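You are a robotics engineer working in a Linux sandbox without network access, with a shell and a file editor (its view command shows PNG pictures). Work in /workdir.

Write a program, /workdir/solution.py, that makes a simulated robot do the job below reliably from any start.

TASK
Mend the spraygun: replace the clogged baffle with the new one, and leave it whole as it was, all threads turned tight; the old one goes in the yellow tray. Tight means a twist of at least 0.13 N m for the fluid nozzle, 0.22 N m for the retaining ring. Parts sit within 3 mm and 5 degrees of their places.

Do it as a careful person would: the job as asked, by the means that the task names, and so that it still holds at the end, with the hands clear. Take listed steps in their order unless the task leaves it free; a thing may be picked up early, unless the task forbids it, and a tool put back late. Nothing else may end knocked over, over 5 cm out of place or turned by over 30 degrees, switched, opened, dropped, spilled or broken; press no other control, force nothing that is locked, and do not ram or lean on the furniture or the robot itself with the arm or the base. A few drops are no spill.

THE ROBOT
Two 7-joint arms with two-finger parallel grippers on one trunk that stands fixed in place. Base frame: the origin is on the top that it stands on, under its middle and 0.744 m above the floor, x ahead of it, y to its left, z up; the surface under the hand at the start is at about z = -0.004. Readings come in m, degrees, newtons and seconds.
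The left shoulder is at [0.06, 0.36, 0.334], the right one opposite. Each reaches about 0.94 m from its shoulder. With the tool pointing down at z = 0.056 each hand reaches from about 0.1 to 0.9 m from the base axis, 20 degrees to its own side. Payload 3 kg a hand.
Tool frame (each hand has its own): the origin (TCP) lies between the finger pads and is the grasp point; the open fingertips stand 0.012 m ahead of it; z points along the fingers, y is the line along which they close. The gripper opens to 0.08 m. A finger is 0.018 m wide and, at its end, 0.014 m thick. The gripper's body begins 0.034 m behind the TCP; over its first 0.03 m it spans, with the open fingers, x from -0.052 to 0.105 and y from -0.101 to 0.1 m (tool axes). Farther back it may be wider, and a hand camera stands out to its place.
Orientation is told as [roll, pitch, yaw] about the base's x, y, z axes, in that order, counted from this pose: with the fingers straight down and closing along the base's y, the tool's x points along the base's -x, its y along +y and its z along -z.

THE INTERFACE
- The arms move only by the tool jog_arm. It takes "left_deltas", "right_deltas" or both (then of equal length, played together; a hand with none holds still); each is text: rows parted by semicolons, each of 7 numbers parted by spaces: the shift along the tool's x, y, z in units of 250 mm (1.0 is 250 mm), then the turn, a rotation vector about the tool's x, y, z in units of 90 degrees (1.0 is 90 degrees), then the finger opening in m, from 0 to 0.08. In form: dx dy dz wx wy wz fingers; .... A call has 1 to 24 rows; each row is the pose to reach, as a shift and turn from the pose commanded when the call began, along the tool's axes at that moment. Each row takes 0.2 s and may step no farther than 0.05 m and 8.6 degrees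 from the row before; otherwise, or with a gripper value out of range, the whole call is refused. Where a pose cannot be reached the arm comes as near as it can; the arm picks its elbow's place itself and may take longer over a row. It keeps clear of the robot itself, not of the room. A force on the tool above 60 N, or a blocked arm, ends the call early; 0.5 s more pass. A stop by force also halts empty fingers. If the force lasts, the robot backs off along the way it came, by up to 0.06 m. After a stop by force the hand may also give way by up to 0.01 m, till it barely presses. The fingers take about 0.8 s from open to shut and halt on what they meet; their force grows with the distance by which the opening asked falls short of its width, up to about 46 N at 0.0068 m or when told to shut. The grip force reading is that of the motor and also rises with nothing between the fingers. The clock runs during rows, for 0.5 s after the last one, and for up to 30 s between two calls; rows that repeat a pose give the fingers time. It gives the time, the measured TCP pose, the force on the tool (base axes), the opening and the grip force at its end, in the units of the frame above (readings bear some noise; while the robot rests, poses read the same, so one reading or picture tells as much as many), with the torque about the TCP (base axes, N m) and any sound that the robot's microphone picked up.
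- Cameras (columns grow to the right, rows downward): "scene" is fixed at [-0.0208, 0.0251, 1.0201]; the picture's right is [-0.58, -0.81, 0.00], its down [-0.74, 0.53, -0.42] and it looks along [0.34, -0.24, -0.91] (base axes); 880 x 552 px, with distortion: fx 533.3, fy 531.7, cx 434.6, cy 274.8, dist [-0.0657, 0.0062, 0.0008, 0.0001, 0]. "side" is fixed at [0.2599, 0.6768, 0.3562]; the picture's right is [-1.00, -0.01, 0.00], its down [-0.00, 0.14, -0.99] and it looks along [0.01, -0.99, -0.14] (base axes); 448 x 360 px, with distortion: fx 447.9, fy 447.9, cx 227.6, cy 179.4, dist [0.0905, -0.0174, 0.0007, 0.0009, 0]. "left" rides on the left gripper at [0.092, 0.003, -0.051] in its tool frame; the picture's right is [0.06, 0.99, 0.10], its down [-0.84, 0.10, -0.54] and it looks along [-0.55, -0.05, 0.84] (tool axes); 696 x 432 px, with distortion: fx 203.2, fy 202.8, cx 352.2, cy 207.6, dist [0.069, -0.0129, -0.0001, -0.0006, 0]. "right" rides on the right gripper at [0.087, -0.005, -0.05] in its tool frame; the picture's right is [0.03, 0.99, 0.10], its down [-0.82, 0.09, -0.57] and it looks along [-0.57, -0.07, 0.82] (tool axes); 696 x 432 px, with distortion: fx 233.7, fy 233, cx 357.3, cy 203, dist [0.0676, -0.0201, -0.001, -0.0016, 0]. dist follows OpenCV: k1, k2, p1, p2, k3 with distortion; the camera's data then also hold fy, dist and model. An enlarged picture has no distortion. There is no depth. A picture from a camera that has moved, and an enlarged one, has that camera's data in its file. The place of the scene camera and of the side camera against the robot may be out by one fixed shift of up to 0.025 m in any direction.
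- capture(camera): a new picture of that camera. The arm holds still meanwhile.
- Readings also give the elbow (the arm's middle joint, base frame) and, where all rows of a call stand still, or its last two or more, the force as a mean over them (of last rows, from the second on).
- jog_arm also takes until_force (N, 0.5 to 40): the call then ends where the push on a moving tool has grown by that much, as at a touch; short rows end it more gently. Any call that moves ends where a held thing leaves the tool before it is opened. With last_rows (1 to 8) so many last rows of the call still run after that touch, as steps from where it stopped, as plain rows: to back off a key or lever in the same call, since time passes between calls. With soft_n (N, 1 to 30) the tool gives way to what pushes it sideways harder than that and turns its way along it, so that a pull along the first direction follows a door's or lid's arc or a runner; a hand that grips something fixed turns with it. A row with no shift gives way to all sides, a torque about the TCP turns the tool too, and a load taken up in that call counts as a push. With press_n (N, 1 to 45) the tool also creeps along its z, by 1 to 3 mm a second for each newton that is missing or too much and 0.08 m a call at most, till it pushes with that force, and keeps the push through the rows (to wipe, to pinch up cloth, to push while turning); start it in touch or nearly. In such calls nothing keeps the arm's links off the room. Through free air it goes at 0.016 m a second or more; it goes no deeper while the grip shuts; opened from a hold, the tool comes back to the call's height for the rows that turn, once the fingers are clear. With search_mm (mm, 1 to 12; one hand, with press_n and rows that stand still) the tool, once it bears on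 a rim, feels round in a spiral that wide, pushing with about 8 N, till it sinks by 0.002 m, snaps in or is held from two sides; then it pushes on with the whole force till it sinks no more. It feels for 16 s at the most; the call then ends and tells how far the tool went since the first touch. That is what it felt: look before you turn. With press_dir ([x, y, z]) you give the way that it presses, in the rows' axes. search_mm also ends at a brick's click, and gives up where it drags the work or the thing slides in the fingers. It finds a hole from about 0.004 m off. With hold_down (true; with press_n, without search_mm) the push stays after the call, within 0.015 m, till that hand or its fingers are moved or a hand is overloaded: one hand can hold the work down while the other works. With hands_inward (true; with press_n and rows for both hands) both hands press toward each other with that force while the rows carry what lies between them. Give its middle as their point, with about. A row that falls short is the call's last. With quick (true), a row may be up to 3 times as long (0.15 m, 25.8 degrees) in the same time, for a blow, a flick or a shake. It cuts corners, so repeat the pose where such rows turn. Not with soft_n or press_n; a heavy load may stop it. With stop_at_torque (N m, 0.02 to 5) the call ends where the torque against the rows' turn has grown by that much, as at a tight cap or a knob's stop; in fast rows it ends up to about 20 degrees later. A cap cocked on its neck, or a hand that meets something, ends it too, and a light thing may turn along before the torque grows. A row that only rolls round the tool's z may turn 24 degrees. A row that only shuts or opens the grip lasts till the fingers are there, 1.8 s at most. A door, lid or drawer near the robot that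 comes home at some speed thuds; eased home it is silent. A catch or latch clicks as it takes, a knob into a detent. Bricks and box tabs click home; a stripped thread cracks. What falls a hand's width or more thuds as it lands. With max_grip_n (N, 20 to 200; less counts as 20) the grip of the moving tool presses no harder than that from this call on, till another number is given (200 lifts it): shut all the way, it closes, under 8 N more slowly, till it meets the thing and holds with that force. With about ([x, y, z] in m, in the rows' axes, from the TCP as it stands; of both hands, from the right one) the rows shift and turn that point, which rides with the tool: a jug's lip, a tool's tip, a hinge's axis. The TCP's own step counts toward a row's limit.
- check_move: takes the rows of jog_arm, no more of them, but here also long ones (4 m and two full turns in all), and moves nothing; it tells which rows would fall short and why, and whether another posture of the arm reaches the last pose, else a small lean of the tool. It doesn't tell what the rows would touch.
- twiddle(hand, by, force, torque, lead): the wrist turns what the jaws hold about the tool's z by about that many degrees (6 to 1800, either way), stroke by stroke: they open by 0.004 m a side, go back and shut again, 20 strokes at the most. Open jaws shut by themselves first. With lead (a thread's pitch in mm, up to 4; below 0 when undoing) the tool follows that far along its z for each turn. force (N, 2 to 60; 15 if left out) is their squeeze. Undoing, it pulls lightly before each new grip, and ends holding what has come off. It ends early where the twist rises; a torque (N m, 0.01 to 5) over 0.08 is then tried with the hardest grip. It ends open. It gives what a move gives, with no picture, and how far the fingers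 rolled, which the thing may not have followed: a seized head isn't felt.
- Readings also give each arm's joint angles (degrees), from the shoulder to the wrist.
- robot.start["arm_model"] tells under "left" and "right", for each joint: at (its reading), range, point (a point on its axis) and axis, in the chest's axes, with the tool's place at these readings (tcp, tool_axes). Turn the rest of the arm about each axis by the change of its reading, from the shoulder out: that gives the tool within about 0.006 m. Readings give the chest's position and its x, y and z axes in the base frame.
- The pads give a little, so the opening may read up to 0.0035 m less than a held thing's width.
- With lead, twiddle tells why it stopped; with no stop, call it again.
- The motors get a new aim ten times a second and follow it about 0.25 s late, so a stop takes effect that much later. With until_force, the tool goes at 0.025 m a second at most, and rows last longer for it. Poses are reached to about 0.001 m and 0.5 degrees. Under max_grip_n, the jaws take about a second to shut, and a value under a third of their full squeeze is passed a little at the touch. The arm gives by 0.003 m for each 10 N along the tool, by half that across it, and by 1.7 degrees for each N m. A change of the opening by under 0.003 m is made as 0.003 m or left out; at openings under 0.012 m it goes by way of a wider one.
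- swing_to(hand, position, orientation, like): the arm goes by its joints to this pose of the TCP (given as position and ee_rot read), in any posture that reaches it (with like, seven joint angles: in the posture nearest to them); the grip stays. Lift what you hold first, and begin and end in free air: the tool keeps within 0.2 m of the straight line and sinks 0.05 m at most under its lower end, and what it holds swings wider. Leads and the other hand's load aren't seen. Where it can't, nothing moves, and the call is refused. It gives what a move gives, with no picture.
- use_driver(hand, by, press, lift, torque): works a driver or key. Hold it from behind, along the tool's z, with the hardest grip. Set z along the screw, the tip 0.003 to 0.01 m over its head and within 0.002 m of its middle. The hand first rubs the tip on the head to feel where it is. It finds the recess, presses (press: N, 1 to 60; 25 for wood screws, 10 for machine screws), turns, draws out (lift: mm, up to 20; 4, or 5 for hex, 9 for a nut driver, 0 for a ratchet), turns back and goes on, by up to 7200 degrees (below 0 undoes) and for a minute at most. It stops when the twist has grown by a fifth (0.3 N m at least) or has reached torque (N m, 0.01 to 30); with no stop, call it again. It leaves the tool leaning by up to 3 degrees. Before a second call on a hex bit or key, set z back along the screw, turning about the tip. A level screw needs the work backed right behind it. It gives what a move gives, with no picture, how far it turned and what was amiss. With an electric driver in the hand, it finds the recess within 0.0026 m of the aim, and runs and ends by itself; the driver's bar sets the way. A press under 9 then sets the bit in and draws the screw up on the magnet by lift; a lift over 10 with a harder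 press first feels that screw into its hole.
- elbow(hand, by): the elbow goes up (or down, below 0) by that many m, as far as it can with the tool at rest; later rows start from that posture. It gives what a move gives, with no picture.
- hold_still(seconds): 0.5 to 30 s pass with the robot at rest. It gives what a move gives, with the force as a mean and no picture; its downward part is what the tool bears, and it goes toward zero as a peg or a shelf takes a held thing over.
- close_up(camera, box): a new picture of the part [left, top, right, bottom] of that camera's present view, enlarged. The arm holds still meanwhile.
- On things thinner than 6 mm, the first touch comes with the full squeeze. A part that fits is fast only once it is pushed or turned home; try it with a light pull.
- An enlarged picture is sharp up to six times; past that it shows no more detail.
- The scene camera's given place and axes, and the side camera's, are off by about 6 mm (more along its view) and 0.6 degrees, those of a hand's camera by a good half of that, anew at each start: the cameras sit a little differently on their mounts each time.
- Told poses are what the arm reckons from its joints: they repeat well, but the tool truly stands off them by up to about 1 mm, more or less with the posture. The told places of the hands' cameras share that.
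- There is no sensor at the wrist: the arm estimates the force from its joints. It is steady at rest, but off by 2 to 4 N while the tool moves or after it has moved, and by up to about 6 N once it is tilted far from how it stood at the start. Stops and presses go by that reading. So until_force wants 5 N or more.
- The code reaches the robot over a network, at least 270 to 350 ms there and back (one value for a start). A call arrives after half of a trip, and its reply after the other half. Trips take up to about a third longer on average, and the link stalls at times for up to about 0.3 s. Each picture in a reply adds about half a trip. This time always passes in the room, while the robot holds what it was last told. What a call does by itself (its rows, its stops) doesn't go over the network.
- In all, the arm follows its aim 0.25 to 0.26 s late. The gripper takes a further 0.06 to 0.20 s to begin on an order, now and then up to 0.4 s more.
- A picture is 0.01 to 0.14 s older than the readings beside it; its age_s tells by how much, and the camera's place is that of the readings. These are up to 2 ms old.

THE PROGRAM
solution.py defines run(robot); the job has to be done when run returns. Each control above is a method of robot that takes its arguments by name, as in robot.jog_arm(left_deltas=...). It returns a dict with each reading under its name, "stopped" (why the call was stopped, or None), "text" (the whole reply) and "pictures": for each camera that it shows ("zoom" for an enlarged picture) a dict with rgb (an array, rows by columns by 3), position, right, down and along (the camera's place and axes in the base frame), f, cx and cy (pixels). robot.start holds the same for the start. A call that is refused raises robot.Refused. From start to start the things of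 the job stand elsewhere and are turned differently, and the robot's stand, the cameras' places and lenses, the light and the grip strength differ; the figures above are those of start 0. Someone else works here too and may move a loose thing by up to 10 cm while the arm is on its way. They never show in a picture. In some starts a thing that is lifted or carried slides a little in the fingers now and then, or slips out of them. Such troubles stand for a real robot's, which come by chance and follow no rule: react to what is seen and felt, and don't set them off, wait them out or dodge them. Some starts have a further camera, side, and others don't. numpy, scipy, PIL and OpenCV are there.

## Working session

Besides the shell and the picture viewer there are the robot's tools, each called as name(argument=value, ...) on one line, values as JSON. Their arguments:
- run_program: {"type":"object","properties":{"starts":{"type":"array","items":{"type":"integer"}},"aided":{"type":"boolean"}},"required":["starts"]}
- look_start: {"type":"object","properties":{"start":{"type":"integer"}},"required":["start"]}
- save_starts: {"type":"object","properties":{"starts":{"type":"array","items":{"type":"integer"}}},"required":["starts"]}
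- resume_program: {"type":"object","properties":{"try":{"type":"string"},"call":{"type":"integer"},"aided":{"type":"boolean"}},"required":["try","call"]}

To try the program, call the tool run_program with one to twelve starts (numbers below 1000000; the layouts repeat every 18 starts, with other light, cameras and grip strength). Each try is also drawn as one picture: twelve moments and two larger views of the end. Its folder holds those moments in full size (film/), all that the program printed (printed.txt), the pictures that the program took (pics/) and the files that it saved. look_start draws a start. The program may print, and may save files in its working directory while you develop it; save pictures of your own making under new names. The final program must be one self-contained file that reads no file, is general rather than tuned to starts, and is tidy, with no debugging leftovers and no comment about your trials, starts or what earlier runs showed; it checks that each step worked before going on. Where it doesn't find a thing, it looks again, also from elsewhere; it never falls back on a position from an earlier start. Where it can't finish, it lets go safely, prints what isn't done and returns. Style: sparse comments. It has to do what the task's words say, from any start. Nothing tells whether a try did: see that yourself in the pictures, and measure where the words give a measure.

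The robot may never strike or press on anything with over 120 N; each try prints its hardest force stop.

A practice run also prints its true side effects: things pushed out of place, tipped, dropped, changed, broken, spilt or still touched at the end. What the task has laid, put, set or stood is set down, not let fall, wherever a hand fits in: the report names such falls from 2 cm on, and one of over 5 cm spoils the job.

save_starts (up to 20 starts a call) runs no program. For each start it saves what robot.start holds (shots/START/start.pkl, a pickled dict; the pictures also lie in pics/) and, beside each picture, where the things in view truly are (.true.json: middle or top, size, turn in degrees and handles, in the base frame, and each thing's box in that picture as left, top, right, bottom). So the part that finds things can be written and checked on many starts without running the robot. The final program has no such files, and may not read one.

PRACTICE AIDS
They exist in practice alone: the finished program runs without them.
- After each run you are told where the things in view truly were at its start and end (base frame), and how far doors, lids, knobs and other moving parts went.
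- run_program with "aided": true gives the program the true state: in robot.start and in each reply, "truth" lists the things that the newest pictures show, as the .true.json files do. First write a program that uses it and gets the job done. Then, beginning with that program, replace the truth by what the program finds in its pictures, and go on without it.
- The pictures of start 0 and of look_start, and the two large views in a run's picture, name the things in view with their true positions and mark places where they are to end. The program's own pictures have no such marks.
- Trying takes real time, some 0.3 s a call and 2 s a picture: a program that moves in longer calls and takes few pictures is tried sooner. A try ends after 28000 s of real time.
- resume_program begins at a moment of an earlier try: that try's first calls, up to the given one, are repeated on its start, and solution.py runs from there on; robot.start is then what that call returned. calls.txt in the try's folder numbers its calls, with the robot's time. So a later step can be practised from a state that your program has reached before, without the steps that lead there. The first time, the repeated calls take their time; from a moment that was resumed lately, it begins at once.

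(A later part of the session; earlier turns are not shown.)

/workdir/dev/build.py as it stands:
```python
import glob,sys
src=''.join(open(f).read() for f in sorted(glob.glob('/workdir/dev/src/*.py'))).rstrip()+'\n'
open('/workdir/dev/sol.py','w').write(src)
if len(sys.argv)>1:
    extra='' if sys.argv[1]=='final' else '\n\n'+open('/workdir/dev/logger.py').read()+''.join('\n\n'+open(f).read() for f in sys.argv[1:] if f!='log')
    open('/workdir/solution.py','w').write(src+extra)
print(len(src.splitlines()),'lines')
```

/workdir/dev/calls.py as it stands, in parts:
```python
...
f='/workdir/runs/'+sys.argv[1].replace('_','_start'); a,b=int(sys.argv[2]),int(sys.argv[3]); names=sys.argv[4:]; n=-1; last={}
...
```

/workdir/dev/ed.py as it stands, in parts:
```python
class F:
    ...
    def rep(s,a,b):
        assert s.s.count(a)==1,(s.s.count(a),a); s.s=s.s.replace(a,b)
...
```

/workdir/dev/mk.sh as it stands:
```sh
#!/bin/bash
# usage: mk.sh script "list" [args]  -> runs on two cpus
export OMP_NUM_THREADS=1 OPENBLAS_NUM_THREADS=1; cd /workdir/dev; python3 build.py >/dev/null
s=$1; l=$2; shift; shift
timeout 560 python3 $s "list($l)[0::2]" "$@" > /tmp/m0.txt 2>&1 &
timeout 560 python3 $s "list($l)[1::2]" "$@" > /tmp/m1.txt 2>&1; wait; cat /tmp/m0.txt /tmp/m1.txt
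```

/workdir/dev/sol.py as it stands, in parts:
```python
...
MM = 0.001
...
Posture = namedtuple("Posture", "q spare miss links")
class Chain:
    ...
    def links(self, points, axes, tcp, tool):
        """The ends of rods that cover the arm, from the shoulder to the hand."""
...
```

```bash
cd /workdir && cat dev/mock.py && time dev/mk.sh mock.py "range(18)" 2>&1 | tail -30
```

```text
import sys,json,glob,pickle,time; sys.path.insert(0,'/workdir/dev')
import sol; from sol import *
np.set_printoptions(precision=3,suppress=True,linewidth=220)
def things(n):
    T={}
    for f in glob.glob(f'/workdir/shots/{n}/pics/*.true.json')+glob.glob(f'/workdir/shots/{(n+18)%36}/pics/*.true.json'):
        for t in json.load(open(f))['things']:
            if t['name']!='yellow tray' or 'top' in t: T.setdefault(t['name'],t)
    if len({'leaflet','baffle','air cap','yellow tray','retaining ring'}-set(T)):
        for k,t in pickle.load(open('/workdir/dev/truths.pkl','rb'))[n%18].items(): T.setdefault(k,t)
    return T
class Robot:
    class Refused(Exception): pass
    def __init__(s,n):
        s.start=pickle.load(open(f'/workdir/shots/{n}/start.pkl','rb')); s.n=0; s.checks=0; s.trace=[]
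        s.ch={k:Chain(s.start['arm_model'][k],np.array(s.start['chest position']),g) for k,g in(('left',1),('right',-1))}
        s.q={k:np.array(s.start[k+'_joint angles']) for k in s.ch}; s.w={k:.08 for k in s.ch}; s.gf={k:0 for k in s.ch}
        s.p={k:s.ch[k].forward(s.q[k])[2:] for k in s.ch}; s.held=None; s.true={}
    def reply(s,stopped=None,**kw):
        r=dict(stopped=stopped,**kw)
        for k in s.ch:
            r.update({k+'_position':s.p[k][0],k+'_ee_rot':Rotation.from_matrix(s.p[k][1]@FINGERS_DOWN).as_euler('xyz',degrees=True),k+'_joint angles':s.q[k],k+'_grip_width':s.w[k],k+'_grip_force':s.gf[k]})
        return r
    def parse(s,kw):
        k='left' if 'left_deltas' in kw else 'right'; s.n+=1
        return k,np.array([[float(v) for v in r.split()] for r in kw[k+'_deltas'].split(';')])
    def topose(s,k,r):
        p,A=s.p[k]; p=p+A@r[:3]*.25; A=A@turn(r[3:6]*90)
        return make_pose(p,bearing(A[:,1])-90,np.degrees(np.arctan2(A[2,0],-A[2,2])))
    def check_move(s,**kw):
        k,R=s.parse(kw); R=np.vstack([R[0]*0,R]); s.checks+=1
        P=[s.topose(k,a+(b-a)*t) for a,b in zip(R,R[1:]) for t in np.linspace(0,1,2+int(np.abs(b-a).max()*8))[1:]]
        return dict(text='every row is in reach' if max(t.miss for t in s.ch[k].trace(s.q[k],P))<.001 else 'short')
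    def grab(s,k):
        p,A=s.p[k]; c=[q for q,b in s.true.items() if q.width and np.linalg.norm(b.middle-p)<.03]
        q=min(c,key=lambda q:abs(q.width*s.scale*MM+.013-s.w[k])); s.held=(k,q,hold_at(s.true[q],p,A)); s.w[k]=q.width*s.scale*MM; s.gf[k]=30; s.picks+=1
    def jog_arm(s,until_force=None,**kw):
        k,R=s.parse(kw); stopped=None
        if R[-1,6]==0 and not s.gf[k]: s.grab(k)
        elif R[-1,6]>0:
            s.w[k]=R[-1,6]; s.gf[k]=0
            if s.held and s.held[0]==k: s.release(s.held[1]); s.held=None
        for P in [s.topose(k,r) for r in R]:
            t=s.ch[k].trace(s.q[k],[P,P])[-1]; s.q[k]=t.q; s.p[k]=(P[:3],tool_axes(P)); s.trace.append((k,P,t))
            if t.miss>.001: print('  LIMIT',k,P,t.q.round())
            if s.held and s.held[0]==k:
                _,q,h=s.held; b=s.true[q]=Body(h.shape,P[:3]+tool_axes(P)@h.origin,tool_axes(P)@h.axes,h.scale)
                if until_force and s.stop_z is not None and P[2]<s.stop_z: stopped='force'; break
                if s.drops.get(s.picks) is not None:
                    s.true[q]=s.drops.pop(s.picks)(q); s.held=None; s.w[k]=0; s.gf[k]=1; stopped='the held thing left the tool'; break
        return s.reply(stopped)
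    def release(s,q):
        b=s.true[q]
        if b.lean<45: s.true[q]=Place(s.job.eyes,q).expected(b)
        else: s.true[q]=min(s.job.bench.lies(q,b.middle),key=lambda o:-o.axes[:,2]@b.axes[:,2])
    def swing_to(s,hand,position,orientation,like):
        s.n+=1; s.log.append('^'*bool(s.held)); s.q[hand]=np.array(like); s.p[hand]=(np.array(position),Rotation.from_euler('xyz',orientation,degrees=True).as_matrix()@FINGERS_DOWN); return s.reply()
    def twiddle(s,hand,by,**kw):
        s.n+=1
        if by<0: s.grab(hand); return s.reply('come off')
        for q in s.job.bench.fitted(): s.true[q]=s.job.bench.seat(q)
        return s.reply('torque')
def make(n,jitter=0,seed=0):
    R=Robot(n); J=R.job=Job(R); B=J.bench; T=things(n); rng=np.random.default_rng(seed); R.picks=0; R.drops={}; R.stop_z=None
    tz=T['baffle']['foot_top_z'][0]; s=R.scale=(T['retaining ring']['foot_top_z'][1]-tz)/.154*1.005
    B.table,B.scale=tz,s; o=[*T['air cap']['centre'][:2],tz+.137*s]; A=turn(UP*T['air cap']['yaw'])
    B.head.body=Body(B.head.shape,o,A,s); B.gun=Body(NECK_SHAPE,o,A,s)
    for a in J.hands.arms: a.gun=None if n%18==10 and a.side=='left' else Body(NECK_SHAPE,o,scale=s)
    for q in (B.old,B.nozzle,B.cap,B.ring): q.body=B.seat(q)
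    B.new.body=Body(BAFFLE_SHAPE,[*(T['baffle']['centre'][:2]+rng.normal(0,1,2)*jitter),tz],scale=s)
    B.block.body=Body(BLOCK_SHAPE,[*(B.gun.origin+A@[-.163,.11,0])[:2],tz+.014*s],A,s)
    t=T['yellow tray']; B.tray=Solid([*t['top'][:2],tz+.012],TRAY_SIZE/2,turn(UP*t['yaw']),.012,wall=.006)
    L=T['leaflet']; ax=turn(UP*L['yaw']); w=L['size'][0]; origin=np.array([*L['centre'][:2],tz])-ax@[0,.23*w,0]
    B.set_easel(origin,ax,w)
    B.tins=[Solid.post([*(B.gun.origin+A@[-.38,.37,0])[:2],tz],.075,.14)]
    P=plan_grid(B.gun.origin,.3,.3,tz)[::8,::8].reshape(-1,3); E=J.eyes
    E.spots=P[(np.linalg.norm((P-o)[:,:2],axis=1)<.3)&(np.min([q.distance(P) for q in B.solids()+MAST+FOOTPLATES],0)>.03)&~np.array([B.in_tray(p) for p in P])]
    R.true={q:q.body for q in B.parts+[B.block]}
    def see(part,point,within): b=R.true[part]; return Sighting(.7*(np.linalg.norm(b.middle-point)<within+.01),b,None)
    E.sight_loose=lambda cam,part,point,within:see(part,point,within)
    E.sight_on_gun=lambda arm,part:see(part,B.seat(part).middle,.01)
    E.look_in_hand=lambda arm:None
    E.capture=lambda c:None
    B.find_tray=lambda *a:True
    B.likely_places=lambda part,views:[(1,R.true[part].middle,0)]
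    OnTable.confirm=lambda *a:None
    E.take_stock=lambda:E.survey(LOOKOUTS[0])
    J.hands.choose_postures(); low=J.lower
    def lower(arm,place,pose):
        R.stop_z=pose[2]+.0005; r=low(arm,place,pose); R.stop_z=None; R.log.append('>%s(%d,%d)'%(type(place).__name__+(place.rest.name[:3] if hasattr(place,'rest') else ''),*pose[3:])); return r
    J.lower=lower; R.log=[]
    rf=J.reach_for
    def reach(part,*a):
        r=rf(part,*a); R.log.append(' %s:%s(%d,%d)'%(part.name.split()[part in(B.ring,B.cap,B.nozzle)][:3],r.arm.side[0]+'*'*bool(r.short),*r.way[-1][3:])); return r
    J.reach_for=reach
    return R,J,B
def play(R,J):
    said=[]; sol.print=lambda *a:said.append(str(a[0])); sol.Job=lambda r:J
    t=time.process_time(); sol.run(R); sol.Job=type(J)
    said=[x for x in said if not x.startswith(('done','not done'))]
    return not any(x.startswith('stopped') for x in said),list(dict.fromkeys(said)),time.process_time()-t
if __name__=='__main__':
    for n in eval(sys.argv[1]):
        R,J,B=make(n); ok,said,t=play(R,J)
        print(n,'OK' if ok else 'FAIL','calls',R.n,R.checks,'fails',len(J.hands.failures),'cpu %.0f'%t,''.join(R.log),said[:2],flush=True)
  LIMIT left [ 0.289 -0.393  0.012 90.    20.   ] [  69.   99.  164.    6. -155.   82. -209.]
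  LIMIT left [ 0.289 -0.393  0.009 90.    20.   ] [  69.   99.  164.    6. -155.   82. -209.]
  LIMIT left [ 0.289 -0.393  0.009 90.    20.   ] [  69.   99.  164.    6. -155.   82. -209.]
  LIMIT left [ 0.289 -0.393  0.009 90.    20.   ] [  69.   99.  164.    6. -155.   82. -209.]
  LIMIT left [ 0.289 -0.393  0.014 90.    20.   ] [  69.   99.  164.    6. -155.   82. -209.]
  LIMIT left [ 0.289 -0.393  0.019 90.    20.   ] [  69.   99.  164.    6. -155.   82. -209.]
  LIMIT left [ 0.289 -0.393  0.025 90.    20.   ] [  69.   99.  164.    6. -155.   81. -209.]
  LIMIT left [ 0.289 -0.391  0.03  90.    20.   ] [  69.   99.  164.    6. -155.   81. -209.]
  LIMIT left [ 0.289 -0.389  0.035 90.    20.   ] [  69.   99.  164.    6. -155.   81. -209.]
  LIMIT left [ 0.289 -0.387  0.04  90.    20.   ] [  69.   99.  164.    6. -154.   81. -209.]
  LIMIT left [ 0.289 -0.385  0.045 90.    20.   ] [  69.   99.  164.    6. -154.   81. -209.]
  LIMIT left [ 0.289 -0.383  0.051 90.    20.   ] [  69.   99.  164.    6. -154.   81. -209.]
  LIMIT left [ 0.289 -0.382  0.056 90.    20.   ] [  69.   99.  164.    6. -154.   81. -209.]
  LIMIT left [ 0.289 -0.38   0.061 90.    20.   ] [  69.   99.  164.    6. -154.   81. -209.]
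  LIMIT left [ 0.289 -0.378  0.066 90.    20.   ] [  69.   99.  164.    6. -153.   80. -209.]
  LIMIT left [ 0.289 -0.376  0.072 90.    20.   ] [  69.   99.  164.    6. -153.   80. -209.]
8 FAIL calls 213 139 fails 0 cpu 209  rin:l(-105,0)>OnTable(-90,0) cap:l(-105,0)>OnTable(-150,0) noz:l(-105,0)>InRestnoz(-89,0) clo:l(-105,0)>InTray(-120,0) new:l(-270,20) ['the left arm found no way up; trying again', 'stopped: the new baffle could not be brought to its place']
10 OK calls 211 44 fails 0 cpu 14  rin:r(75,0)>OnTable(105,0) cap:r(105,10)>OnTable(90,9) noz:r(75,0)>InRestnew(150,0) clo:r(90,10)>InTray(74,9) noz:r(180,-10)>InRestclo(150,-10) new:r(165,-10)>OnGun(-15,-10) noz:r(104,10)>OnGun(120,9) noz:r(75,0) cap:r(89,10)>OnGun(104,9) rin:r(105,10)>OnGun(105,9) rin:r(75,0) []
12 OK calls 193 45 fails 1 cpu 34  rin:l(-119,0)>OnTable(-105,0) cap:l(-119,10)>OnTable(-119,10) noz:r(120,0)>InRestnoz(135,0) clo:r(119,20)>InTray(90,19) new:r(44,10)>OnGun(120,10) noz:r(135,0)>OnGun(120,0) noz:r(120,0) cap:l(-120,10)>OnGun(-119,10) rin:l(-105,0)>OnGun(-120,0) rin:l(-120,0) []
14 OK calls 188 40 fails 0 cpu 15  rin:r(105,0)>OnTable(119,0) cap:r(105,0)>OnTable(120,0) noz:r(105,0)>InRestnoz(105,0) clo:l(-104,-10)>InTray(-104,-10) new:l(-40,-5)>OnGun(-105,-4) noz:l(-75,0)>OnGun(-104,0) noz:l(-104,0) cap:r(120,0)>OnGun(105,0) rin:r(120,0)>OnGun(105,0) rin:r(105,0) []
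16 OK calls 180 38 fails 0 cpu 10  rin:l(-105,0)>OnTable(-75,0) cap:l(-105,0)>OnTable(-75,0) noz:l(-105,0)>InRestnoz(-74,0) clo:l(-104,-10)>InTray(-135,-9) new:l(0,0)>OnGun(-105,0) noz:l(-74,0)>OnGun(-105,0) noz:l(-105,0) cap:l(-75,0)>OnGun(-104,0) rin:l(-74,0)>OnGun(-105,0) rin:l(-104,0) []
1 OK calls 199 41 fails 0 cpu 11  rin:l(-135,0)>OnTable(-120,0) cap:l(-135,0)>OnTable(-119,0) noz:l(-135,0)>InRestnew(-150,0) clo:l(-135,0)>InTray(-120,0) noz:l(-150,0)>InRestclo(-119,0) new:l(-75,0)>OnGun(-120,0) noz:l(-104,0)>OnGun(-119,0) noz:l(-134,0) cap:l(-119,0)>OnGun(-135,0) rin:l(-134,0)>OnGun(-120,0) rin:l(-135,0) []
3 OK calls 180 38 fails 0 cpu 13  rin:l(-105,0)>OnTable(-59,0) cap:l(-105,0)>OnTable(-29,0) noz:l(-105,0)>InRestnoz(-75,0) clo:l(-104,-10)>InTray(-104,-9) new:l(-120,10)>OnGun(-105,10) noz:l(-75,0)>OnGun(-105,0) noz:l(-105,0) cap:l(-30,0)>OnGun(-104,0) rin:l(-59,0)>OnGun(-105,0) rin:l(-105,0) []
5 OK calls 231 49 fails 0 cpu 22  rin:r(90,0)>OnTable(104,0) cap:r(90,0)>OnTable(120,0) new:r*(-5,-28)>Elsewhere(89,-28) noz:r(90,0)>InRestnew(105,0) clo:l(-104,-10)>InTray(-75,-10) noz:l(-74,10)>InRestclo(-255,10) new:l(-75,10)>OnGun(-105,10) noz:l(-255,10)>OnGun(-104,10) noz:l(-105,0) cap:r(120,0)>OnGun(90,0) rin:r(104,0)>OnGun(89,0) rin:r(89,0) []
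7 OK calls 178 37 fails 0 cpu 12  rin:l(-105,0)>OnTable(-135,0) cap:l(-105,0)>OnTable(-30,0) noz:l(-105,0)>InRestnoz(-30,0) clo:l(-104,-10)>InTray(-165,-9) new:l(-105,-18)>OnGun(-105,-17) noz:l(-29,0)>OnGun(-105,0) noz:l(-104,0) cap:l(-29,0)>OnGun(-105,0) rin:l(-135,0)>OnGun(-105,0) rin:l(-105,0) []
9 OK calls 186 40 fails 0 cpu 16  rin:r(120,0)>OnTable(105,0) cap:r(119,-10)>OnTable(150,-9) noz:r(120,0)>InRestnoz(120,0) clo:r(120,20)>InTray(105,19) new:r(180,0)>OnGun(120,0) noz:r(119,0)>OnGun(120,0) noz:r(120,0) cap:r(150,-10)>OnGun(119,-10) rin:r(105,0)>OnGun(119,0) rin:r(120,0) []
11 OK calls 203 43 fails 0 cpu 9  rin:l(-104,0)>OnTable(-89,0) cap:l(-104,0)>OnTable(-75,0) noz:l(-104,0)>InRestnew(-104,0) clo:l(-104,0)>InTray(-75,0) noz:l(-105,0)>InRestclo(-75,0) new:l(29,0)>OnGun(-105,0) noz:l(-74,0)>OnGun(-105,0) noz:l(-105,0) cap:l(-75,0)>OnGun(-104,0) rin:l(-90,0)>OnGun(-105,0) rin:l(-105,0) []
13 OK calls 194 41 fails 0 cpu 15  rin:l(-120,0)>OnTable(-105,0) cap:l(-120,0)>OnTable(-165,0) noz:r(120,0)>InRestnoz(240,0) clo:r(120,10)>InTray(59,9) new:l(-260,10)>OnGun(-134,10) noz:r(60,0)>OnGun(120,0) noz:r(120,0) cap:r(60,0)>OnGun(105,0) rin:r(75,0)>OnGun(120,0) rin:r(119,0) []
15 OK calls 192 41 fails 0 cpu 13  rin:l(-120,0)>OnTable(-75,0) cap:l(-120,0)>OnTable(-150,0) noz:r(119,0)>InRestnoz(120,0) clo:l(-120,-10)>InTray(-119,-10) new:l(-225,-18)>OnGun(-119,-18) noz:r(119,0)>OnGun(120,0) noz:r(120,0) cap:r(195,-10)>OnGun(224,-9) rin:r(105,0)>OnGun(119,0) rin:r(120,0) []
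17 OK calls 187 42 fails 0 cpu 8  rin:l(-104,0)>OnTable(-120,0) cap:l(-104,0)>OnTable(-60,0) noz:l(-104,0)>InRestnoz(-74,0) clo:l(-104,0)>InTray(-59,0) new:l(-14,-10)>OnGun(-104,-9) noz:l(-74,0)>OnGun(-104,0) noz:l(-105,0) cap:l(-60,0)>OnGun(-105,0) rin:l(-120,0)>OnGun(-104,0) rin:l(-105,0) []
real	5m32.669s
user	7m27.828s
sys	0m4.230s
```

```bash
cd /workdir && grep -v LIMIT /tmp/m0.txt | cut -c1-420 | head -5; grep LIMIT /tmp/m0.txt | head -12; grep -c LIMIT /tmp/m0.txt
```

```text
0 OK calls 180 38 fails 0 cpu 9  rin:l(-104,0)>OnTable(-60,0) cap:l(-104,0)>OnTable(-120,0) noz:l(-104,0)>InRestnoz(-75,0) clo:l(-104,0)>InTray(-135,0) new:l(-114,-23)>OnGun(-104,-22) noz:l(-74,0)>OnGun(-104,0) noz:l(-105,0) cap:l(-119,0)>OnGun(-105,0) rin:l(-59,0)>OnGun(-104,0) rin:l(-105,0) []
2 OK calls 180 38 fails 0 cpu 10  rin:l(-105,0)>OnTable(-74,0) cap:l(-105,0)>OnTable(-75,0) noz:l(-105,0)>InRestnoz(-90,0) clo:l(-105,0)>InTray(-119,0) new:l*(-170,-26)>OnGun(-104,-26) noz:l(-89,0)>OnGun(-104,0) noz:l(-105,0) cap:l(-74,0)>OnGun(-104,0) rin:l(-74,0)>OnGun(-105,0) rin:l(-104,0) []
4 OK calls 186 40 fails 0 cpu 9  rin:l(-120,0)>OnTable(-105,0) cap:l(-120,0)>OnTable(-105,0) noz:r(45,0)>InRestnoz(150,0) clo:r(104,10)>InTray(59,9) new:r(45,10)>OnGun(104,9) noz:r(120,10)>OnGun(105,9) noz:r(59,0) cap:r(75,10)>OnGun(59,9) rin:r(90,10)>OnGun(105,10) rin:r(45,0) []
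6 OK calls 225 48 fails 0 cpu 20  rin:l(-119,0)>OnTable(-105,0) cap:l(-119,0)>OnTable(-105,0) new:l(-174,-31)>Elsewhere(-150,-30) noz:l(-119,0)>InRestnew(-104,0) clo:r(135,-10)>InTray(90,-9) noz:r(75,-10)>InRestclo(119,-9) new:r(90,10)>OnGun(120,9) noz:r(119,-10)>OnGun(120,-9) noz:r(120,0) cap:r(105,0)>OnGun(89,0) rin:r(60,10)>OnGun(120,9) rin:r(120,0) []
8 FAIL calls 213 139 fails 0 cpu 209  rin:l(-105,0)>OnTable(-90,0) cap:l(-105,0)>OnTable(-150,0) noz:l(-105,0)>InRestnoz(-89,0) clo:l(-105,0)>InTray(-120,0) new:l(-270,20) ['the left arm found no way up; trying again', 'stopped: the new baffle could not be brought to its place']
  LIMIT left [   0.307   -0.401    0.288 -209.921    9.578] [  71.   76.   49.    6.  -54.   94. -135.]
  LIMIT left [   0.308   -0.397    0.284 -217.029   10.594] [  71.   76.   53.    6.  -58.   94. -142.]
  LIMIT left [   0.31    -0.393    0.28  -224.136   11.61 ] [  70.   77.   60.    6.  -64.   94. -149.]
  LIMIT left [   0.312   -0.389    0.276 -231.244   12.626] [  69.   77.   68.    6.  -71.   94. -157.]
  LIMIT left [   0.313   -0.384    0.272 -238.352   13.642] [  69.   78.   75.    6.  -78.   94. -164.]
  LIMIT left [   0.315   -0.38     0.267 -245.46    14.657] [  68.   79.   82.    6.  -82.   93. -172.]
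  LIMIT left [   0.317   -0.376    0.263 -252.567   15.673] [  67.   79.   87.    6.  -86.   93. -180.]
  LIMIT left [   0.318   -0.372    0.259 -259.675   16.689] [  66.   83.   40.    6.  -36.   80. -196.]
  LIMIT left [   0.32    -0.368    0.255 -266.783   17.705] [  65.   83.   42.    6.  -36.   78. -207.]
  LIMIT left [ 0.322 -0.364  0.251 86.109 18.721] [  65.   80.   45.    6.  -36.   88. -209.]
  LIMIT left [ 0.315 -0.366  0.215 86.887 18.976] [  64.   83.   58.    6.  -48.   88. -209.]
  LIMIT left [ 0.309 -0.369  0.179 87.666 19.232] [  65.   86.   58.    6.  -48.   84. -209.]
46
```

```bash
cd /workdir && cat dev/src/a_geometry.py dev/src/b_shapes.py dev/src/c_fitting.py
```

```text
"""Mend the spray gun: strip its head, swap the baffle, and build the head up again.

A hand pose is (x, y, z, yaw, tilt): the jaws always close level, and tilt leans the hand about them.
"""
from collections import namedtuple
from itertools import islice

import cv2
import numpy as np
from scipy import ndimage, optimize
from scipy.spatial import ConvexHull, KDTree
from scipy.spatial.transform import Rotation

MM = 0.001
X_AXIS, Y_AXIS, UP = np.eye(3)
FINGERS_DOWN = np.diag([-1.0, 1.0, -1.0])


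class Trouble(Exception):
    """A step did not work."""


# ---------------------------------------------------------------- geometry

def unit(v):
    return v / np.maximum(np.linalg.norm(v, axis=-1, keepdims=True), 1e-12)


def wrap(degrees, period=360.0):
    return (degrees + period / 2) % period - period / 2


def heading(degrees):
    return np.array([np.cos(np.radians(degrees)), np.sin(np.radians(degrees)), 0.0])


def bearing(v):
    return np.degrees(np.arctan2(v[1], v[0]))


def level_gap(a, b):
    return np.hypot(a[0] - b[0], a[1] - b[1])


def turn(vector_degrees):
    return cv2.Rodrigues(np.radians(np.asarray(vector_degrees, float)))[0]


def turn_vector(matrix):
    return Rotation.from_matrix(matrix).as_rotvec(degrees=True)


def make_pose(point, yaw, tilt=0.0):
    return np.array([*point, yaw, tilt], float)


def tool_axes(pose):
    return turn(UP * pose[3]) @ FINGERS_DOWN @ turn(Y_AXIS * pose[4])


def shifted(pose, shift):
    return make_pose(pose[:3] + shift, *pose[3:])


def at_height(pose, z):
    return shifted(pose, UP * (z - pose[2]))


def grid(*ranges):
    return np.stack(np.meshgrid(*ranges, indexing="ij"), -1).reshape(-1, len(ranges))


def along_edges(corners, spacing, closed=True):
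    """Points along a polygon's sides, and the sides' directions there."""
    corners = np.asarray(corners, float)
    ends = np.roll(corners, -1, axis=0)
    points, tangents = [], []
    for a, b in list(zip(corners, ends))[:None if closed else -1]:
        n = max(2, round(np.linalg.norm(b - a) / spacing))
        points.append(a + np.outer((np.arange(n) + 0.5) / n, b - a))
        tangents.append(np.tile(unit(b - a), (n, 1)))
    return np.vstack(points), np.vstack(tangents)


class View:
    """A picture with its camera; the columns of axes are right, down and along."""

    def __init__(self, rgb, origin, axes, focal, centre, dist=None, grey=None):
        self.rgb, self.origin, self.axes = rgb, origin, axes
        self.focal, self.centre, self.dist, self.grey = np.asarray(focal), np.asarray(centre), dist, grey

    @classmethod
    def of(cls, pic):
        axes = Rotation.from_matrix(np.column_stack([pic["right"], pic["down"], pic["along"]])).as_matrix()
        dist = np.array(pic["dist"], float) if pic.get("dist") is not None else None
        return cls(np.asarray(pic["rgb"]), np.array(pic["position"], float), axes,
                   (pic["f"], pic.get("fy", pic["f"])), (pic["cx"], pic["cy"]), dist)

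    def placed(self, origin, axes):
        return View(self.rgb, origin, axes, self.focal, self.centre, self.dist, self.grey)

    @property
    def size(self):
        return np.array(self.rgb.shape[1::-1])

    def project(self, points):
        local = (np.asarray(points) - self.origin) @ self.axes
        depth = np.maximum(local[..., 2], 1e-4)
        x, y = local[..., 0] / depth, local[..., 1] / depth
        if self.dist is not None:
            k1, k2, p1, p2, k3 = self.dist
            x, y = np.clip(x, -9, 9), np.clip(y, -9, 9)
            r2 = np.minimum(x * x + y * y, 3.5)
            gain = 1 + r2 * (k1 + r2 * (k2 + r2 * k3))
            x, y = (x * gain + 2 * p1 * x * y + p2 * (r2 + 2 * x * x),
                    y * gain + p1 * (r2 + 2 * y * y) + 2 * p2 * x * y)
        return np.stack([x, y], -1) * self.focal + self.centre

    def shows(self, points, border=0):
        uv = self.project(points)
        return np.all((uv >= border) & (uv <= self.size - 1 - border), axis=-1)

    def range_to(self, point):
        return np.linalg.norm(point - self.origin)

    def sample(self, points, image=None, border=cv2.BORDER_CONSTANT):
        """Values of the picture (or of an image like it) at a rows x columns array of points."""
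        uv = np.clip(self.project(points), -99, 9999).astype(np.float32)
        return cv2.remap(self.rgb if image is None else image, uv, None, cv2.INTER_LINEAR, borderMode=border)

    def tones(self, points):
        """Hue, saturation and brightness at a rows x columns array of points; the table is grey and 1."""
        return cv2.cvtColor((self.sample(points) / self.grey).astype(np.float32), cv2.COLOR_RGB2HSV)

    def without(self, solids):
        """The view with the solids blacked out."""
        rgb = self.rgb.copy()
        for solid in solids:
            points = solid.filling()
            ahead = unit(points - self.origin) @ self.axes[:, 2] > 0.2
            if ahead.sum() > 2:
                cv2.fillConvexPoly(rgb, cv2.convexHull(self.project(points[ahead]).astype(np.int32)), (0, 0, 0))
        return View(rgb, self.origin, self.axes, self.focal, self.centre, self.dist, self.grey)

    def facing(self, point, half, pixel):
        """The same sight by an ideal camera aimed at the point, with pixels of a given size there."""
        n = 2 * round(half / pixel)
        along = unit(point - self.origin)
        right = unit(np.cross(self.axes[:, 1], along))
        down = np.cross(along, right)
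        steps = (np.arange(n) - (n - 1) / 2) * pixel
        plane = point + steps[None, :, None] * right + steps[:, None, None] * down
        shrink = np.linalg.norm(self.project(point + right * pixel) - self.project(point))
        image = self.rgb.astype(np.float32)
        if shrink > 1.2:
            image = cv2.GaussianBlur(image, (0, 0), 0.4 * min(shrink, 12))
        return View(self.sample(plane, image, cv2.BORDER_REPLICATE), self.origin,
                    np.column_stack([right, down, along]), [self.range_to(point) / pixel] * 2,
                    [(n - 1) / 2] * 2, grey=self.grey)


# ---------------------------------------------------------------- shapes

def circle(radius, centre, spacing):
    angles = np.linspace(0, 2 * np.pi, max(6, round(2 * np.pi * radius / spacing)), endpoint=False)
    out = np.column_stack([np.cos(angles), np.sin(angles), 0 * angles])
    return centre + radius * out, np.cross(UP, out)


def joined(curves):
    return tuple(np.vstack(column) for column in zip(*curves))


class Shape:
    """Turned parts, in mm: anticlockwise outlines of (radius, height), drawn lines and convex lumps."""

    CELL, SPACING = 0.2, 1.2

    def __init__(self, outlines, lines=(), lumps=()):
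        self.outlines = [np.array(outline, float) for outline in outlines]
        self.lines, self.lumps = list(lines), list(lumps)
        corners = np.vstack(self.outlines)
        self.radius, self.low = corners[:, 0].max(), corners[:, 1].min()
        self.high = max([corners[:, 1].max()] + [lump[:, 2].max() for lump in lumps])
        curves = [circle(r, UP * z, self.SPACING) for r, z in np.unique(corners, axis=0) if r > 0] + self.lines
        for lump in self.lumps:
            curves += [along_edges(lump[:4], self.SPACING), along_edges(lump[4:], self.SPACING)]
            curves += [along_edges(lump[i::4], self.SPACING, closed=False) for i in range(4)]
        self.creases = joined(curves)
        self.skin = np.vstack([circle(r, UP * z, 5)[0] for outline in self.outlines
                               for r, z in along_edges(outline, 4)[0]])
        self.planes = [ConvexHull(lump).equations for lump in self.lumps]
        section = np.zeros(self.cells(self.radius, self.high)[::-1] + 3, np.uint8)
        for outline in self.outlines:
            cv2.fillPoly(section, [self.cells(*outline.T).T.astype(np.int32)], 1)
        self.section = cv2.erode(section, np.ones((3, 3))) > 0

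    @classmethod
    def stack(cls, *layers):
        return cls([outline + (0, z) for shape, z in layers for outline in shape.outlines],
                   [(points + UP * z, tangents) for shape, z in layers for points, tangents in shape.lines],
                   [lump + UP * z for shape, z in layers for lump in shape.lumps])

    def cells(self, r, z):
        return np.rint([r / self.CELL, (z - self.low) / self.CELL + 2]).astype(int)

    def contains(self, points):
        column, row = self.cells(np.hypot(points[..., 0], points[..., 1]), points[..., 2])
        rows, columns = self.section.shape
        inside = self.section[np.clip(row, 0, rows - 1), np.minimum(column, columns - 1)]
        for planes in self.planes:
            inside |= (points @ planes[:, :3].T + planes[:, 3]).max(-1) < -0.15
        return inside

    def edges(self, eye):
        """Points and tangents of the creases and contours that can be seen from the eye."""
        curves = [self.creases]
        for outline in self.outlines:
            for (r0, z0), (r1, z1) in zip(outline, np.roll(outline, -1, axis=0)):
                cosine = (r0 + (r1 - r0) * (eye[2] - z0) / max(z1 - z0, 1e-6)) / max(np.hypot(*eye[:2]), 1e-6)
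                if z1 - z0 > 1.5 and abs(cosine) < 1:
                    for side in (-1, 1):
                        out = heading(bearing(eye) + side * np.degrees(np.arccos(cosine)))
                        curves.append(along_edges([r0 * out + UP * z0, r1 * out + UP * z1], self.SPACING, False))
        points, tangents = joined(curves)
        seen = self.seen(points, eye)
        return points[seen], tangents[seen]

    def seen(self, points, eye):
        marches = points[:, None] + unit(eye - points)[:, None] * np.geomspace(0.5, 55, 45)[:, None]
        return ~self.contains(marches).any(1)


class Wire:
    """A shape of lines alone, in mm."""

    def __init__(self, curves):
        self.creases = joined(curves)
        points = self.creases[0]
        self.radius, self.low, self.high = np.hypot(*points[:, :2].T).max(), points[:, 2].min(), points[:, 2].max()
        self.skin = points * [0.8, 0.8, 1]

    def edges(self, eye):
        return self.creases

    def seen(self, points, eye):
        return np.ones(len(points), bool)


class Body:
    """A shape at a place."""

    def __init__(self, shape, origin, axes=None, scale=1.0):
        self.shape, self.origin, self.scale = shape, np.array(origin, float), scale
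        self.axes = np.eye(3) if axes is None else axes

    def world(self, points):
        return self.origin + np.asarray(points) @ self.axes.T * self.scale * MM

    def local(self, points):
        return (points - self.origin) @ self.axes / (self.scale * MM)

    def contains(self, points):
        return self.shape.contains(self.local(points))

    def on_axis(self, height):
        return self.world(UP * height)

    @property
    def middle(self):
        return self.on_axis((self.shape.low + self.shape.high) / 2)

    @property
    def reach(self):
        return np.hypot(self.shape.radius, (self.shape.high - self.shape.low) / 2) * self.scale * MM

    @property
    def yaw(self):
        return bearing(self.axes[:, 0])

    @property
    def lean(self):
        return np.degrees(np.arccos(np.clip(self.axes[2, 2], -1, 1)))

    @property
    def bottom(self):
        return self.world(self.shape.creases[0])[:, 2].min()

    def moved(self, shift=(0, 0, 0), twist=(0, 0, 0), growth=0.0):
        """Shifted, and turned and grown about its middle."""
        rotation, middle = turn(twist), self.middle
        return Body(self.shape, middle + shift + rotation @ (self.origin - middle) * (1 + growth),
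                    rotation @ self.axes, self.scale * (1 + growth))

    def edges(self, view, screens=()):
        """The edges, in the shape's own frame, that are in the picture and behind no screen; none of them twice."""
        points, tangents = self.shape.edges(self.local(view.origin))
        world = self.world(points)
        seen = view.shows(world, 3)
        marches = world[:, None] + unit(view.origin - world)[:, None] * np.geomspace(0.001, 0.08, 30)[:, None]
        for screen in screens:
            seen &= ~screen.contains(marches).any(1)
        near = 0.55 * MM * view.focal[0] / view.range_to(self.middle)
        for first, second in sorted(KDTree(view.project(world)).query_pairs(near)):
            seen[second] &= not seen[first]
        return points[seen], tangents[seen]


def horn(side):
    return np.array([(side * x, y, z) for x, y, z in [
        (4.55, -4, 21.8), (11, -4, 21.8), (11, 4, 21.8), (4.55, 4, 21.8),
        (7.75, -2.7, 29.9), (10.5, -2.7, 29.9), (10.5, 2.7, 29.9), (7.75, 2.7, 29.9)]])


NECK_SHAPE = Shape([[(3.9, -14), (15.75, -14), (15.75, -10.5), (14.5, -10.5), (14.5, -1.2), (13.4, 0), (6.6, 0),
                     (6.6, 7), (5.65, 8), (3.9, 8)]])
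BAFFLE_SHAPE = Shape([[(7.1, 0), (12.35, 0), (12.35, 10.3), (7.1, 10.3)]],
                     [circle(1.05, 9.9 * heading(a) + UP * z, 1.2) for a in range(0, 360, 30) for z in (0, 10.3)])
NOZZLE_SHAPE = Shape([[(0, 0.2), (2.6, 0.2), (3.6, 1.2), (3.6, 8.7), (9.27, 8.7), (9.27, 11), (8.4, 11), (8.4, 21),
                       (6.3, 21), (1.1, 28.8), (0, 28.8)]])
CAP_SHAPE = Shape([[(10, 0), (13.8, 0), (13.8, 2.6), (12.2, 2.6), (12.2, 20.35), (10.85, 21.8), (2.5, 21.8),
                    (10, 13)]], lumps=[horn(1), horn(-1)])
RING_SHAPE = Shape([[(15.2, 0), (18.6, 0), (19.35, 0.9), (19.35, 20.6), (18.95, 21.9), (17.65, 23.4), (12.85, 23.4),
                     (12.85, 20.5), (15.2, 20.5)]])
BLOCK_SHAPE = Wire([along_edges(side * np.array(line), 2, closed=False) for side in (-1, 1) for line in (
    [(-22.5, 16.6, 0), (22.5, 16.6, 0)], [(25.75, -13.5, 0), (25.75, 13.5, 0)])]
    + [circle(4.7, 0 * UP, 0.7), circle(2.9, (19.1, 0, 1.1), 2), circle(2.9, (-19.1, 0, 1.1), 2)])
PAD_SHAPES = {side: Wire([along_edges(np.array(line) * [1, side, 1], 0.8, closed=False) for line in (
    [(8.85, 8.6, -5.4), (8.85, 8.6, 7)], [(-8.3, 7.65, -6.5), (8.3, 7.65, -6.5)], [(8.4, 1, 8.8), (8.4, 7.6, 8.8)],
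    [(-8.85, 0, 0), (-8.85, 0, -6.4), (-8.85, 7.2, -6.4)], [(8.85, 0, -6.4), (8.85, 7.2, -6.4)])]) for side in (-1, 1)}


class Colour(namedtuple("Colour", "hue span saturation brightness")):
    def mask(self, tones):
        hue, saturation, brightness = np.moveaxis(tones, -1, 0)
        return ((np.abs(wrap(hue - self.hue)) <= self.span) & (saturation == np.clip(saturation, *self.saturation))
                & (brightness == np.clip(brightness, *self.brightness)))


BLUE = Colour(215, 28, (0.42, 1), (0.05, 9))
BRASS = Colour(40, 26, (0.38, 1), (0.1, 9))
YELLOW = Colour(44, 16, (0.5, 1), (0.3, 9))
RED = Colour(0, 30, (0.28, 1), (0.1, 9))
WOOD = Colour(35, 50, (0.18, 1), (0.4, 9))
WHITE = Colour(0, 180, (0, 0.3), (1.1, 9))
STEEL = Colour(0, 180, (0, 0.45), (0.02, 9))
DARK = Colour(0, 180, (0, 0.5), (0.02, 0.62))
BARE = Colour(0, 180, (0, 0.14), (0.68, 1.25))

Thread = namedtuple("Thread", "pitch length torque")


class Part:
    """A thing to be found, and where it was last seen. Sizes are in mm, for a gun of scale 1.

    The jaws take it across width, down to the height tip. It bears on its face at the height foot, and
    belongs at the height seat on the gun. It looks the same after a turn by period, and can rest at the leans.
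    """

    def __init__(self, name, shape, colour, width=0.0, tip=0.0, foot=0.0, seat=0.0, period=0, leans=(0,),
                 thread=None, grip=35):
        self.name, self.shape, self.colour, self.thread, self.grip = name, shape, colour, thread, grip
        self.width, self.tip, self.foot, self.seat, self.period, self.leans = width, tip, foot, seat, period, leans
        self.body = self.hold = None
        self.fallen = False

    def spun(self, body):
        step = 10 if self.period < 90 else 15
        return [body.moved(twist=body.axes[:, 2] * spin) for spin in range(0, max(self.period, 1), step)]

    def seen_as(self, body):
        """Takes a new sighting; of the turns that look alike, the one nearest to the last is meant."""
        spin = turn_vector(body.axes.T @ self.body.axes)[2]
        self.body = body.moved(twist=body.axes[:, 2] * (spin - wrap(spin, self.period or 1)))

    def resting(self, point, scale):
        """The ways in which it can lie with its middle over a point of a floor."""
        bodies = []
        for lean in self.leans:
            body = Body(self.shape, point, turn(Y_AXIS * lean), scale)
            body = body.moved([*(point - body.middle)[:2], point[2] - body.bottom])
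            if lean % 180:
                rolled = self.spun(body)[::3]
                bodies += [other.moved(twist=UP * yaw) for other in rolled for yaw in range(0, 360, 15)]
            else:
                bodies += self.spun(body)
        return bodies


# ---------------------------------------------------------------- fitting shapes to pictures

def direction_code(x, y):
    """Four numbers for a line's normal; the product of two codes is 1 for parallel lines, 0 on average."""
    double = (x + 1j * y) ** 2 / np.maximum(x * x + y * y, 1e-18)
    return (np.stack([double.real, double.imag, (double ** 2).real, (double ** 2).imag], -1) / 2 ** 0.5).astype("f4")


class Edges:
    """A view's edges, thinned, with strengths from 0 to 1."""

    def __init__(self, view, contrast=0.02):
        self.view = view
        image = cv2.GaussianBlur(np.log(view.rgb.astype(np.float32) + 25), (0, 0), 0.8)
        gx, gy = (cv2.Scharr(image, cv2.CV_32F, *order, scale=1 / 32) for order in ((1, 0), (0, 1)))
        normal = np.sqrt(((gx + 1j * gy) ** 2).mean(-1))
        size = np.abs(normal)
        ridge = (size / (cv2.dilate(size, np.ones((3, 3))) + 1e-9)) ** 3
        strength = ridge * size ** 2 / (size ** 2 + contrast ** 2)
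        self.field = direction_code(normal.real, normal.imag) * strength[..., None]

    def outline(self, points, tangents):
        uv = self.view.project(points)
        along = unit(self.view.project(points + tangents * 0.1 * MM) - uv)
        return uv, along[..., ::-1] * [1, -1]

    def across(self, uv, normals, offsets):
        """How well an edge is borne out at each offset along its normal."""
        places = np.clip(uv[:, None] + normals[:, None] * offsets[:, None], -9, 9999).astype(np.float32)
        codes = cv2.remap(self.field, places, None, cv2.INTER_LINEAR)
        return np.maximum((codes * direction_code(*normals.T)[:, None]).sum(-1), 0)

    def of_body(self, body, screens=()):
        points, tangents = body.edges(self.view, screens)
        return self.outline(body.world(points), tangents @ body.axes.T)

    def support(self, body, screens=()):
        """The share of a body's edges that the picture bears out; those of every direction have to show."""
        uv, normals = self.of_body(body, screens)
        if len(uv) <= 20:
            return 0.0
        borne = self.across(uv, normals, np.linspace(-1, 1, 5)).max(1)
        shares = np.column_stack([normals @ heading(angle)[:2] for angle in range(0, 180, 30)]) ** 4
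        return min(borne.mean(), 1.4 * (borne @ shares / (shares.sum(0) + 1e-6)).min())

    def search(self, bodies, within, screens=(), blur=1.0):
        """Slides each body across the line of sight; gives (score, moved body, body), the best first."""
        field = cv2.GaussianBlur(self.field, (0, 0), blur) * (1 + 2 * blur ** 2) ** 0.5
        found = []
        for body in bodies:
            uv, normals = self.of_body(body, screens)
            if len(uv) < 20:
                continue
            low = np.floor(uv.min(0)).astype(int)
            cells = np.rint(uv - low).astype(int)
            stamp = np.zeros((*(cells.max(0)[::-1] + 1), 4), np.float32)
            np.add.at(stamp, (cells[:, 1], cells[:, 0]), direction_code(*normals.T) / (len(uv) + 20))
            pixel = self.view.range_to(body.middle) / self.view.focal[0]
            n = int(within / pixel) + 1
            padded = cv2.copyMakeBorder(field, n, n, n, n, cv2.BORDER_CONSTANT)
            window = padded[low[1]:low[1] + stamp.shape[0] + 2 * n, low[0]:low[0] + stamp.shape[1] + 2 * n]
            _, score, _, place = cv2.minMaxLoc(cv2.matchTemplate(window, stamp, cv2.TM_CCORR))
            found.append((score, body.moved(self.view.axes[:, :2] @ (np.array(place) - n) * pixel), body))
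        return sorted(found, key=lambda item: -item[0])


def refine(scene, spreads, blurs=(3, 2, 2, 1.4, 1.4, 1, 1, 0.8, 0.8), screens=(), start=None):
    """Adjusts the numbers x, known to within their spreads, till the bodies lie on the pictures' edges.

    scene(x) lists (edges, view, body).
    """
    spreads = np.maximum(spreads, 1e-9)
    x = np.zeros(len(spreads)) if start is None else start / spreads
    for blur in blurs:
        offsets = np.linspace(-2.5 * blur, 2.5 * blur, 2 * int(4 * blur) + 3)
        nudged = [scene((x + 0.01 * step) * spreads) for step in np.eye(len(x))]
        terms = []
        for i, (edges, view, body) in enumerate(scene(x * spreads)):
            edges.view = view
            points, tangents = body.edges(view, screens)
            if len(points):
                uv, normals = edges.outline(body.world(points), tangents @ body.axes.T)
                moves = np.array([other[i][1].project(other[i][2].world(points)) - uv for other in nudged])
                terms.append((edges, uv, normals, (moves * normals).sum(-1).T / 0.01))
        step = np.zeros(len(x))
        for _ in range(4):
            matrix, pull = np.eye(len(x)), -x - step
            for edges, uv, normals, slopes in terms:
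                votes = edges.across(uv + normals * (slopes @ step)[:, None], normals, offsets) ** 2
                votes *= np.exp(-0.5 * (offsets / blur) ** 2) * (offsets[1] - offsets[0])
                total = votes.sum(1)
                weights = total / (total + 0.3) / (2 * blur) ** 2
                matrix += slopes.T @ (slopes * weights[:, None])
                pull += slopes.T @ (weights * (votes @ offsets) / (total + 1e-9))
            step += np.linalg.solve(matrix, pull)
        x = x + step
    for edges, view, _ in scene(x * spreads):
        edges.view = view
    return x * spreads


Sighting = namedtuple("Sighting", "support body edges")


def polish(view, rough, colour, normal, give, twists, screens=()):
    """Fits a body that may slide within a plane, leave it by about give, turn by about the twists, and spin."""
    pixel = max(rough.reach / 120, 0.2 * MM, view.range_to(rough.middle) / 1800)
    near, frame = view.facing(rough.middle, 1.25 * rough.reach, pixel), np.linalg.svd([normal])[2]
    edges = Edges(near, contrast=0.01)

    def adjusted(x):
        return rough.moved(x[:3] @ frame, x[3:6] + x[6] * rough.axes[:, 2])

    body = adjusted(refine(lambda x: [(edges, near, adjusted(x))], [give, 0.004, 0.004, *twists, 10], screens=screens))
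    skin = body.world(body.shape.skin[body.shape.seen(body.shape.skin, body.local(view.origin))])
    coloured = colour.mask(near.tones(skin[None])).mean()
    return Sighting(edges.support(body, screens) * min(1.0, 0.3 + 2.5 * coloured), body, edges)


def spot(view, guesses, colour, within, normal, give, twists, screens=()):
    """The best fit of any of the guesses, within some distance of them. The first guess is the likeliest."""
    middle, reach = guesses[0].middle, guesses[0].reach
    apart = max(np.linalg.norm(guess.middle - middle) for guess in guesses)
    pixel = max(reach / 55, 0.35 * MM, view.range_to(middle) / 1800)
    coarse = Edges(view.facing(middle, 1.3 * reach + within + apart, pixel))
    sightings = [Sighting(0.0, guesses[0], coarse)]
    alike = [guess for guess in guesses if guess.axes[:, 2] @ guesses[0].axes[:, 2] > 0.999]
    for _, body, guess in coarse.search(guesses, within, screens)[:4] + coarse.search(alike, 0.002, screens)[:1]:
        ray = unit(body.middle - view.origin)
        body = body.moved(ray * ((guess.middle - body.middle) @ normal) / (ray @ normal))
        sightings.append(polish(view, body, colour, normal, give, twists, screens))
    return max(sightings, key=lambda sighting: sighting.support)
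```

```bash
cd /workdir/dev && cat ed.py && python3 - <<'E'
from ed import F
with F('d') as f:
    f.rep("    STRETCHED = 42\n","    STRETCHED, STRAIGHT = 42, 30\n")
    f.rep("""            postures.append(Posture(q, spare, max(0, np.linalg.norm(error) - 0.002), self.links(*state)))
""","""            miss = max(0, np.linalg.norm(error) - 0.002, (self.STRAIGHT - q[3]) * MM)
            postures.append(Posture(q, spare, miss, self.links(*state)))
""")
E
cd /workdir; grep -l "slipped" runs/*/printed.txt; cat dev/calls.py; time dev/mk.sh mock.py "[8,26]" | cut -c1-420
```

```text
class F:
    def __init__(s,n):
        import glob; s.p=glob.glob('/workdir/dev/src/%s_*.py'%n)[0]; s.s=open(s.p).read()
    def __enter__(s): return s
    def __exit__(s,t,*a):
        if t is None: open(s.p,'w').write(s.s)
    def rep(s,a,b):
        assert s.s.count(a)==1,(s.s.count(a),a); s.s=s.s.replace(a,b)
    def sub(s,a,b,new):
        assert s.s.count(a)==1,(s.s.count(a),a); i=s.s.index(a); j=s.s.index(b,i+1); s.s=s.s[:i]+new+s.s[j:]
runs/025_start39/printed.txt
runs/026_start12/printed.txt
runs/030_start0/printed.txt
runs/030_start15/printed.txt
import sys; sys.path.insert(0,'/workdir/dev')
from rd import *
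f='/workdir/runs/'+sys.argv[1].replace('_','_start'); a,b=int(sys.argv[2]),int(sys.argv[3]); names=sys.argv[4:]; n=-1; last={}
mm=lambda v:' '.join('%.1f'%(x*1000) for x in v)
for name,kw,r in load(f):
    if name=='note': continue
    n+=1
    if not a<=n<=b or not isinstance(r,dict) or name=='check_move': continue
    s='left' if 'left_deltas' in kw or 'left' in (kw.get('hand'),kw.get('camera')) else 'right'; o=''
    if name in('jog_arm','twiddle','swing_to'):
        o='%s %s | %s w%.1f g%.0f F%s %s'%(s[0],mm(r[s+'_position']),' '.join('%.0f'%x for x in r[s+'_ee_rot']),r[s+'_grip_width']*1000,r[s+'_grip_force'],','.join('%.0f'%x for x in r[s+'_force']),(r['stopped'] or '')[:22])
    for t in r.get('truth') or []:
        d=(t.get('centre'),t.get('yaw'),t.get('tilt'))
        if t['name'] in names and last.get(t['name'])!=d: last[t['name']]=d; o+=' <%s %s>'%(t['name'][:4],d)
    if o: print(n,name[:4],o)
8 OK calls 182 39 fails 0 cpu 13  rin:l(-105,0)>OnTable(-90,0) cap:l(-105,0)>OnTable(-150,0) noz:l(-105,0)>InRestnoz(-89,0) clo:l(-105,0)>InTray(-120,0) new:l(-270,20)>OnGun(-105,20) noz:l(-90,0)>OnGun(-104,0) noz:l(-105,0) cap:l(-150,0)>OnGun(-104,0) rin:l(-89,0)>OnGun(-104,0) rin:l(-105,0) []
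26 OK calls 183 39 fails 0 cpu 13  rin:l(-105,0)>OnTable(-89,0) cap:l(-105,0)>OnTable(-149,0) noz:l(-105,0)>InRestnoz(-90,0) clo:l(-105,0)>InTray(-119,0) new:l(-270,20)>OnGun(-105,19) noz:l(-89,0)>OnGun(-104,0) noz:l(-104,0) cap:l(-150,0)>OnGun(-104,0) rin:l(-89,0)>OnGun(-105,0) rin:l(-105,0) []
real	0m13.875s
user	0m26.395s
sys	0m0.386s
```

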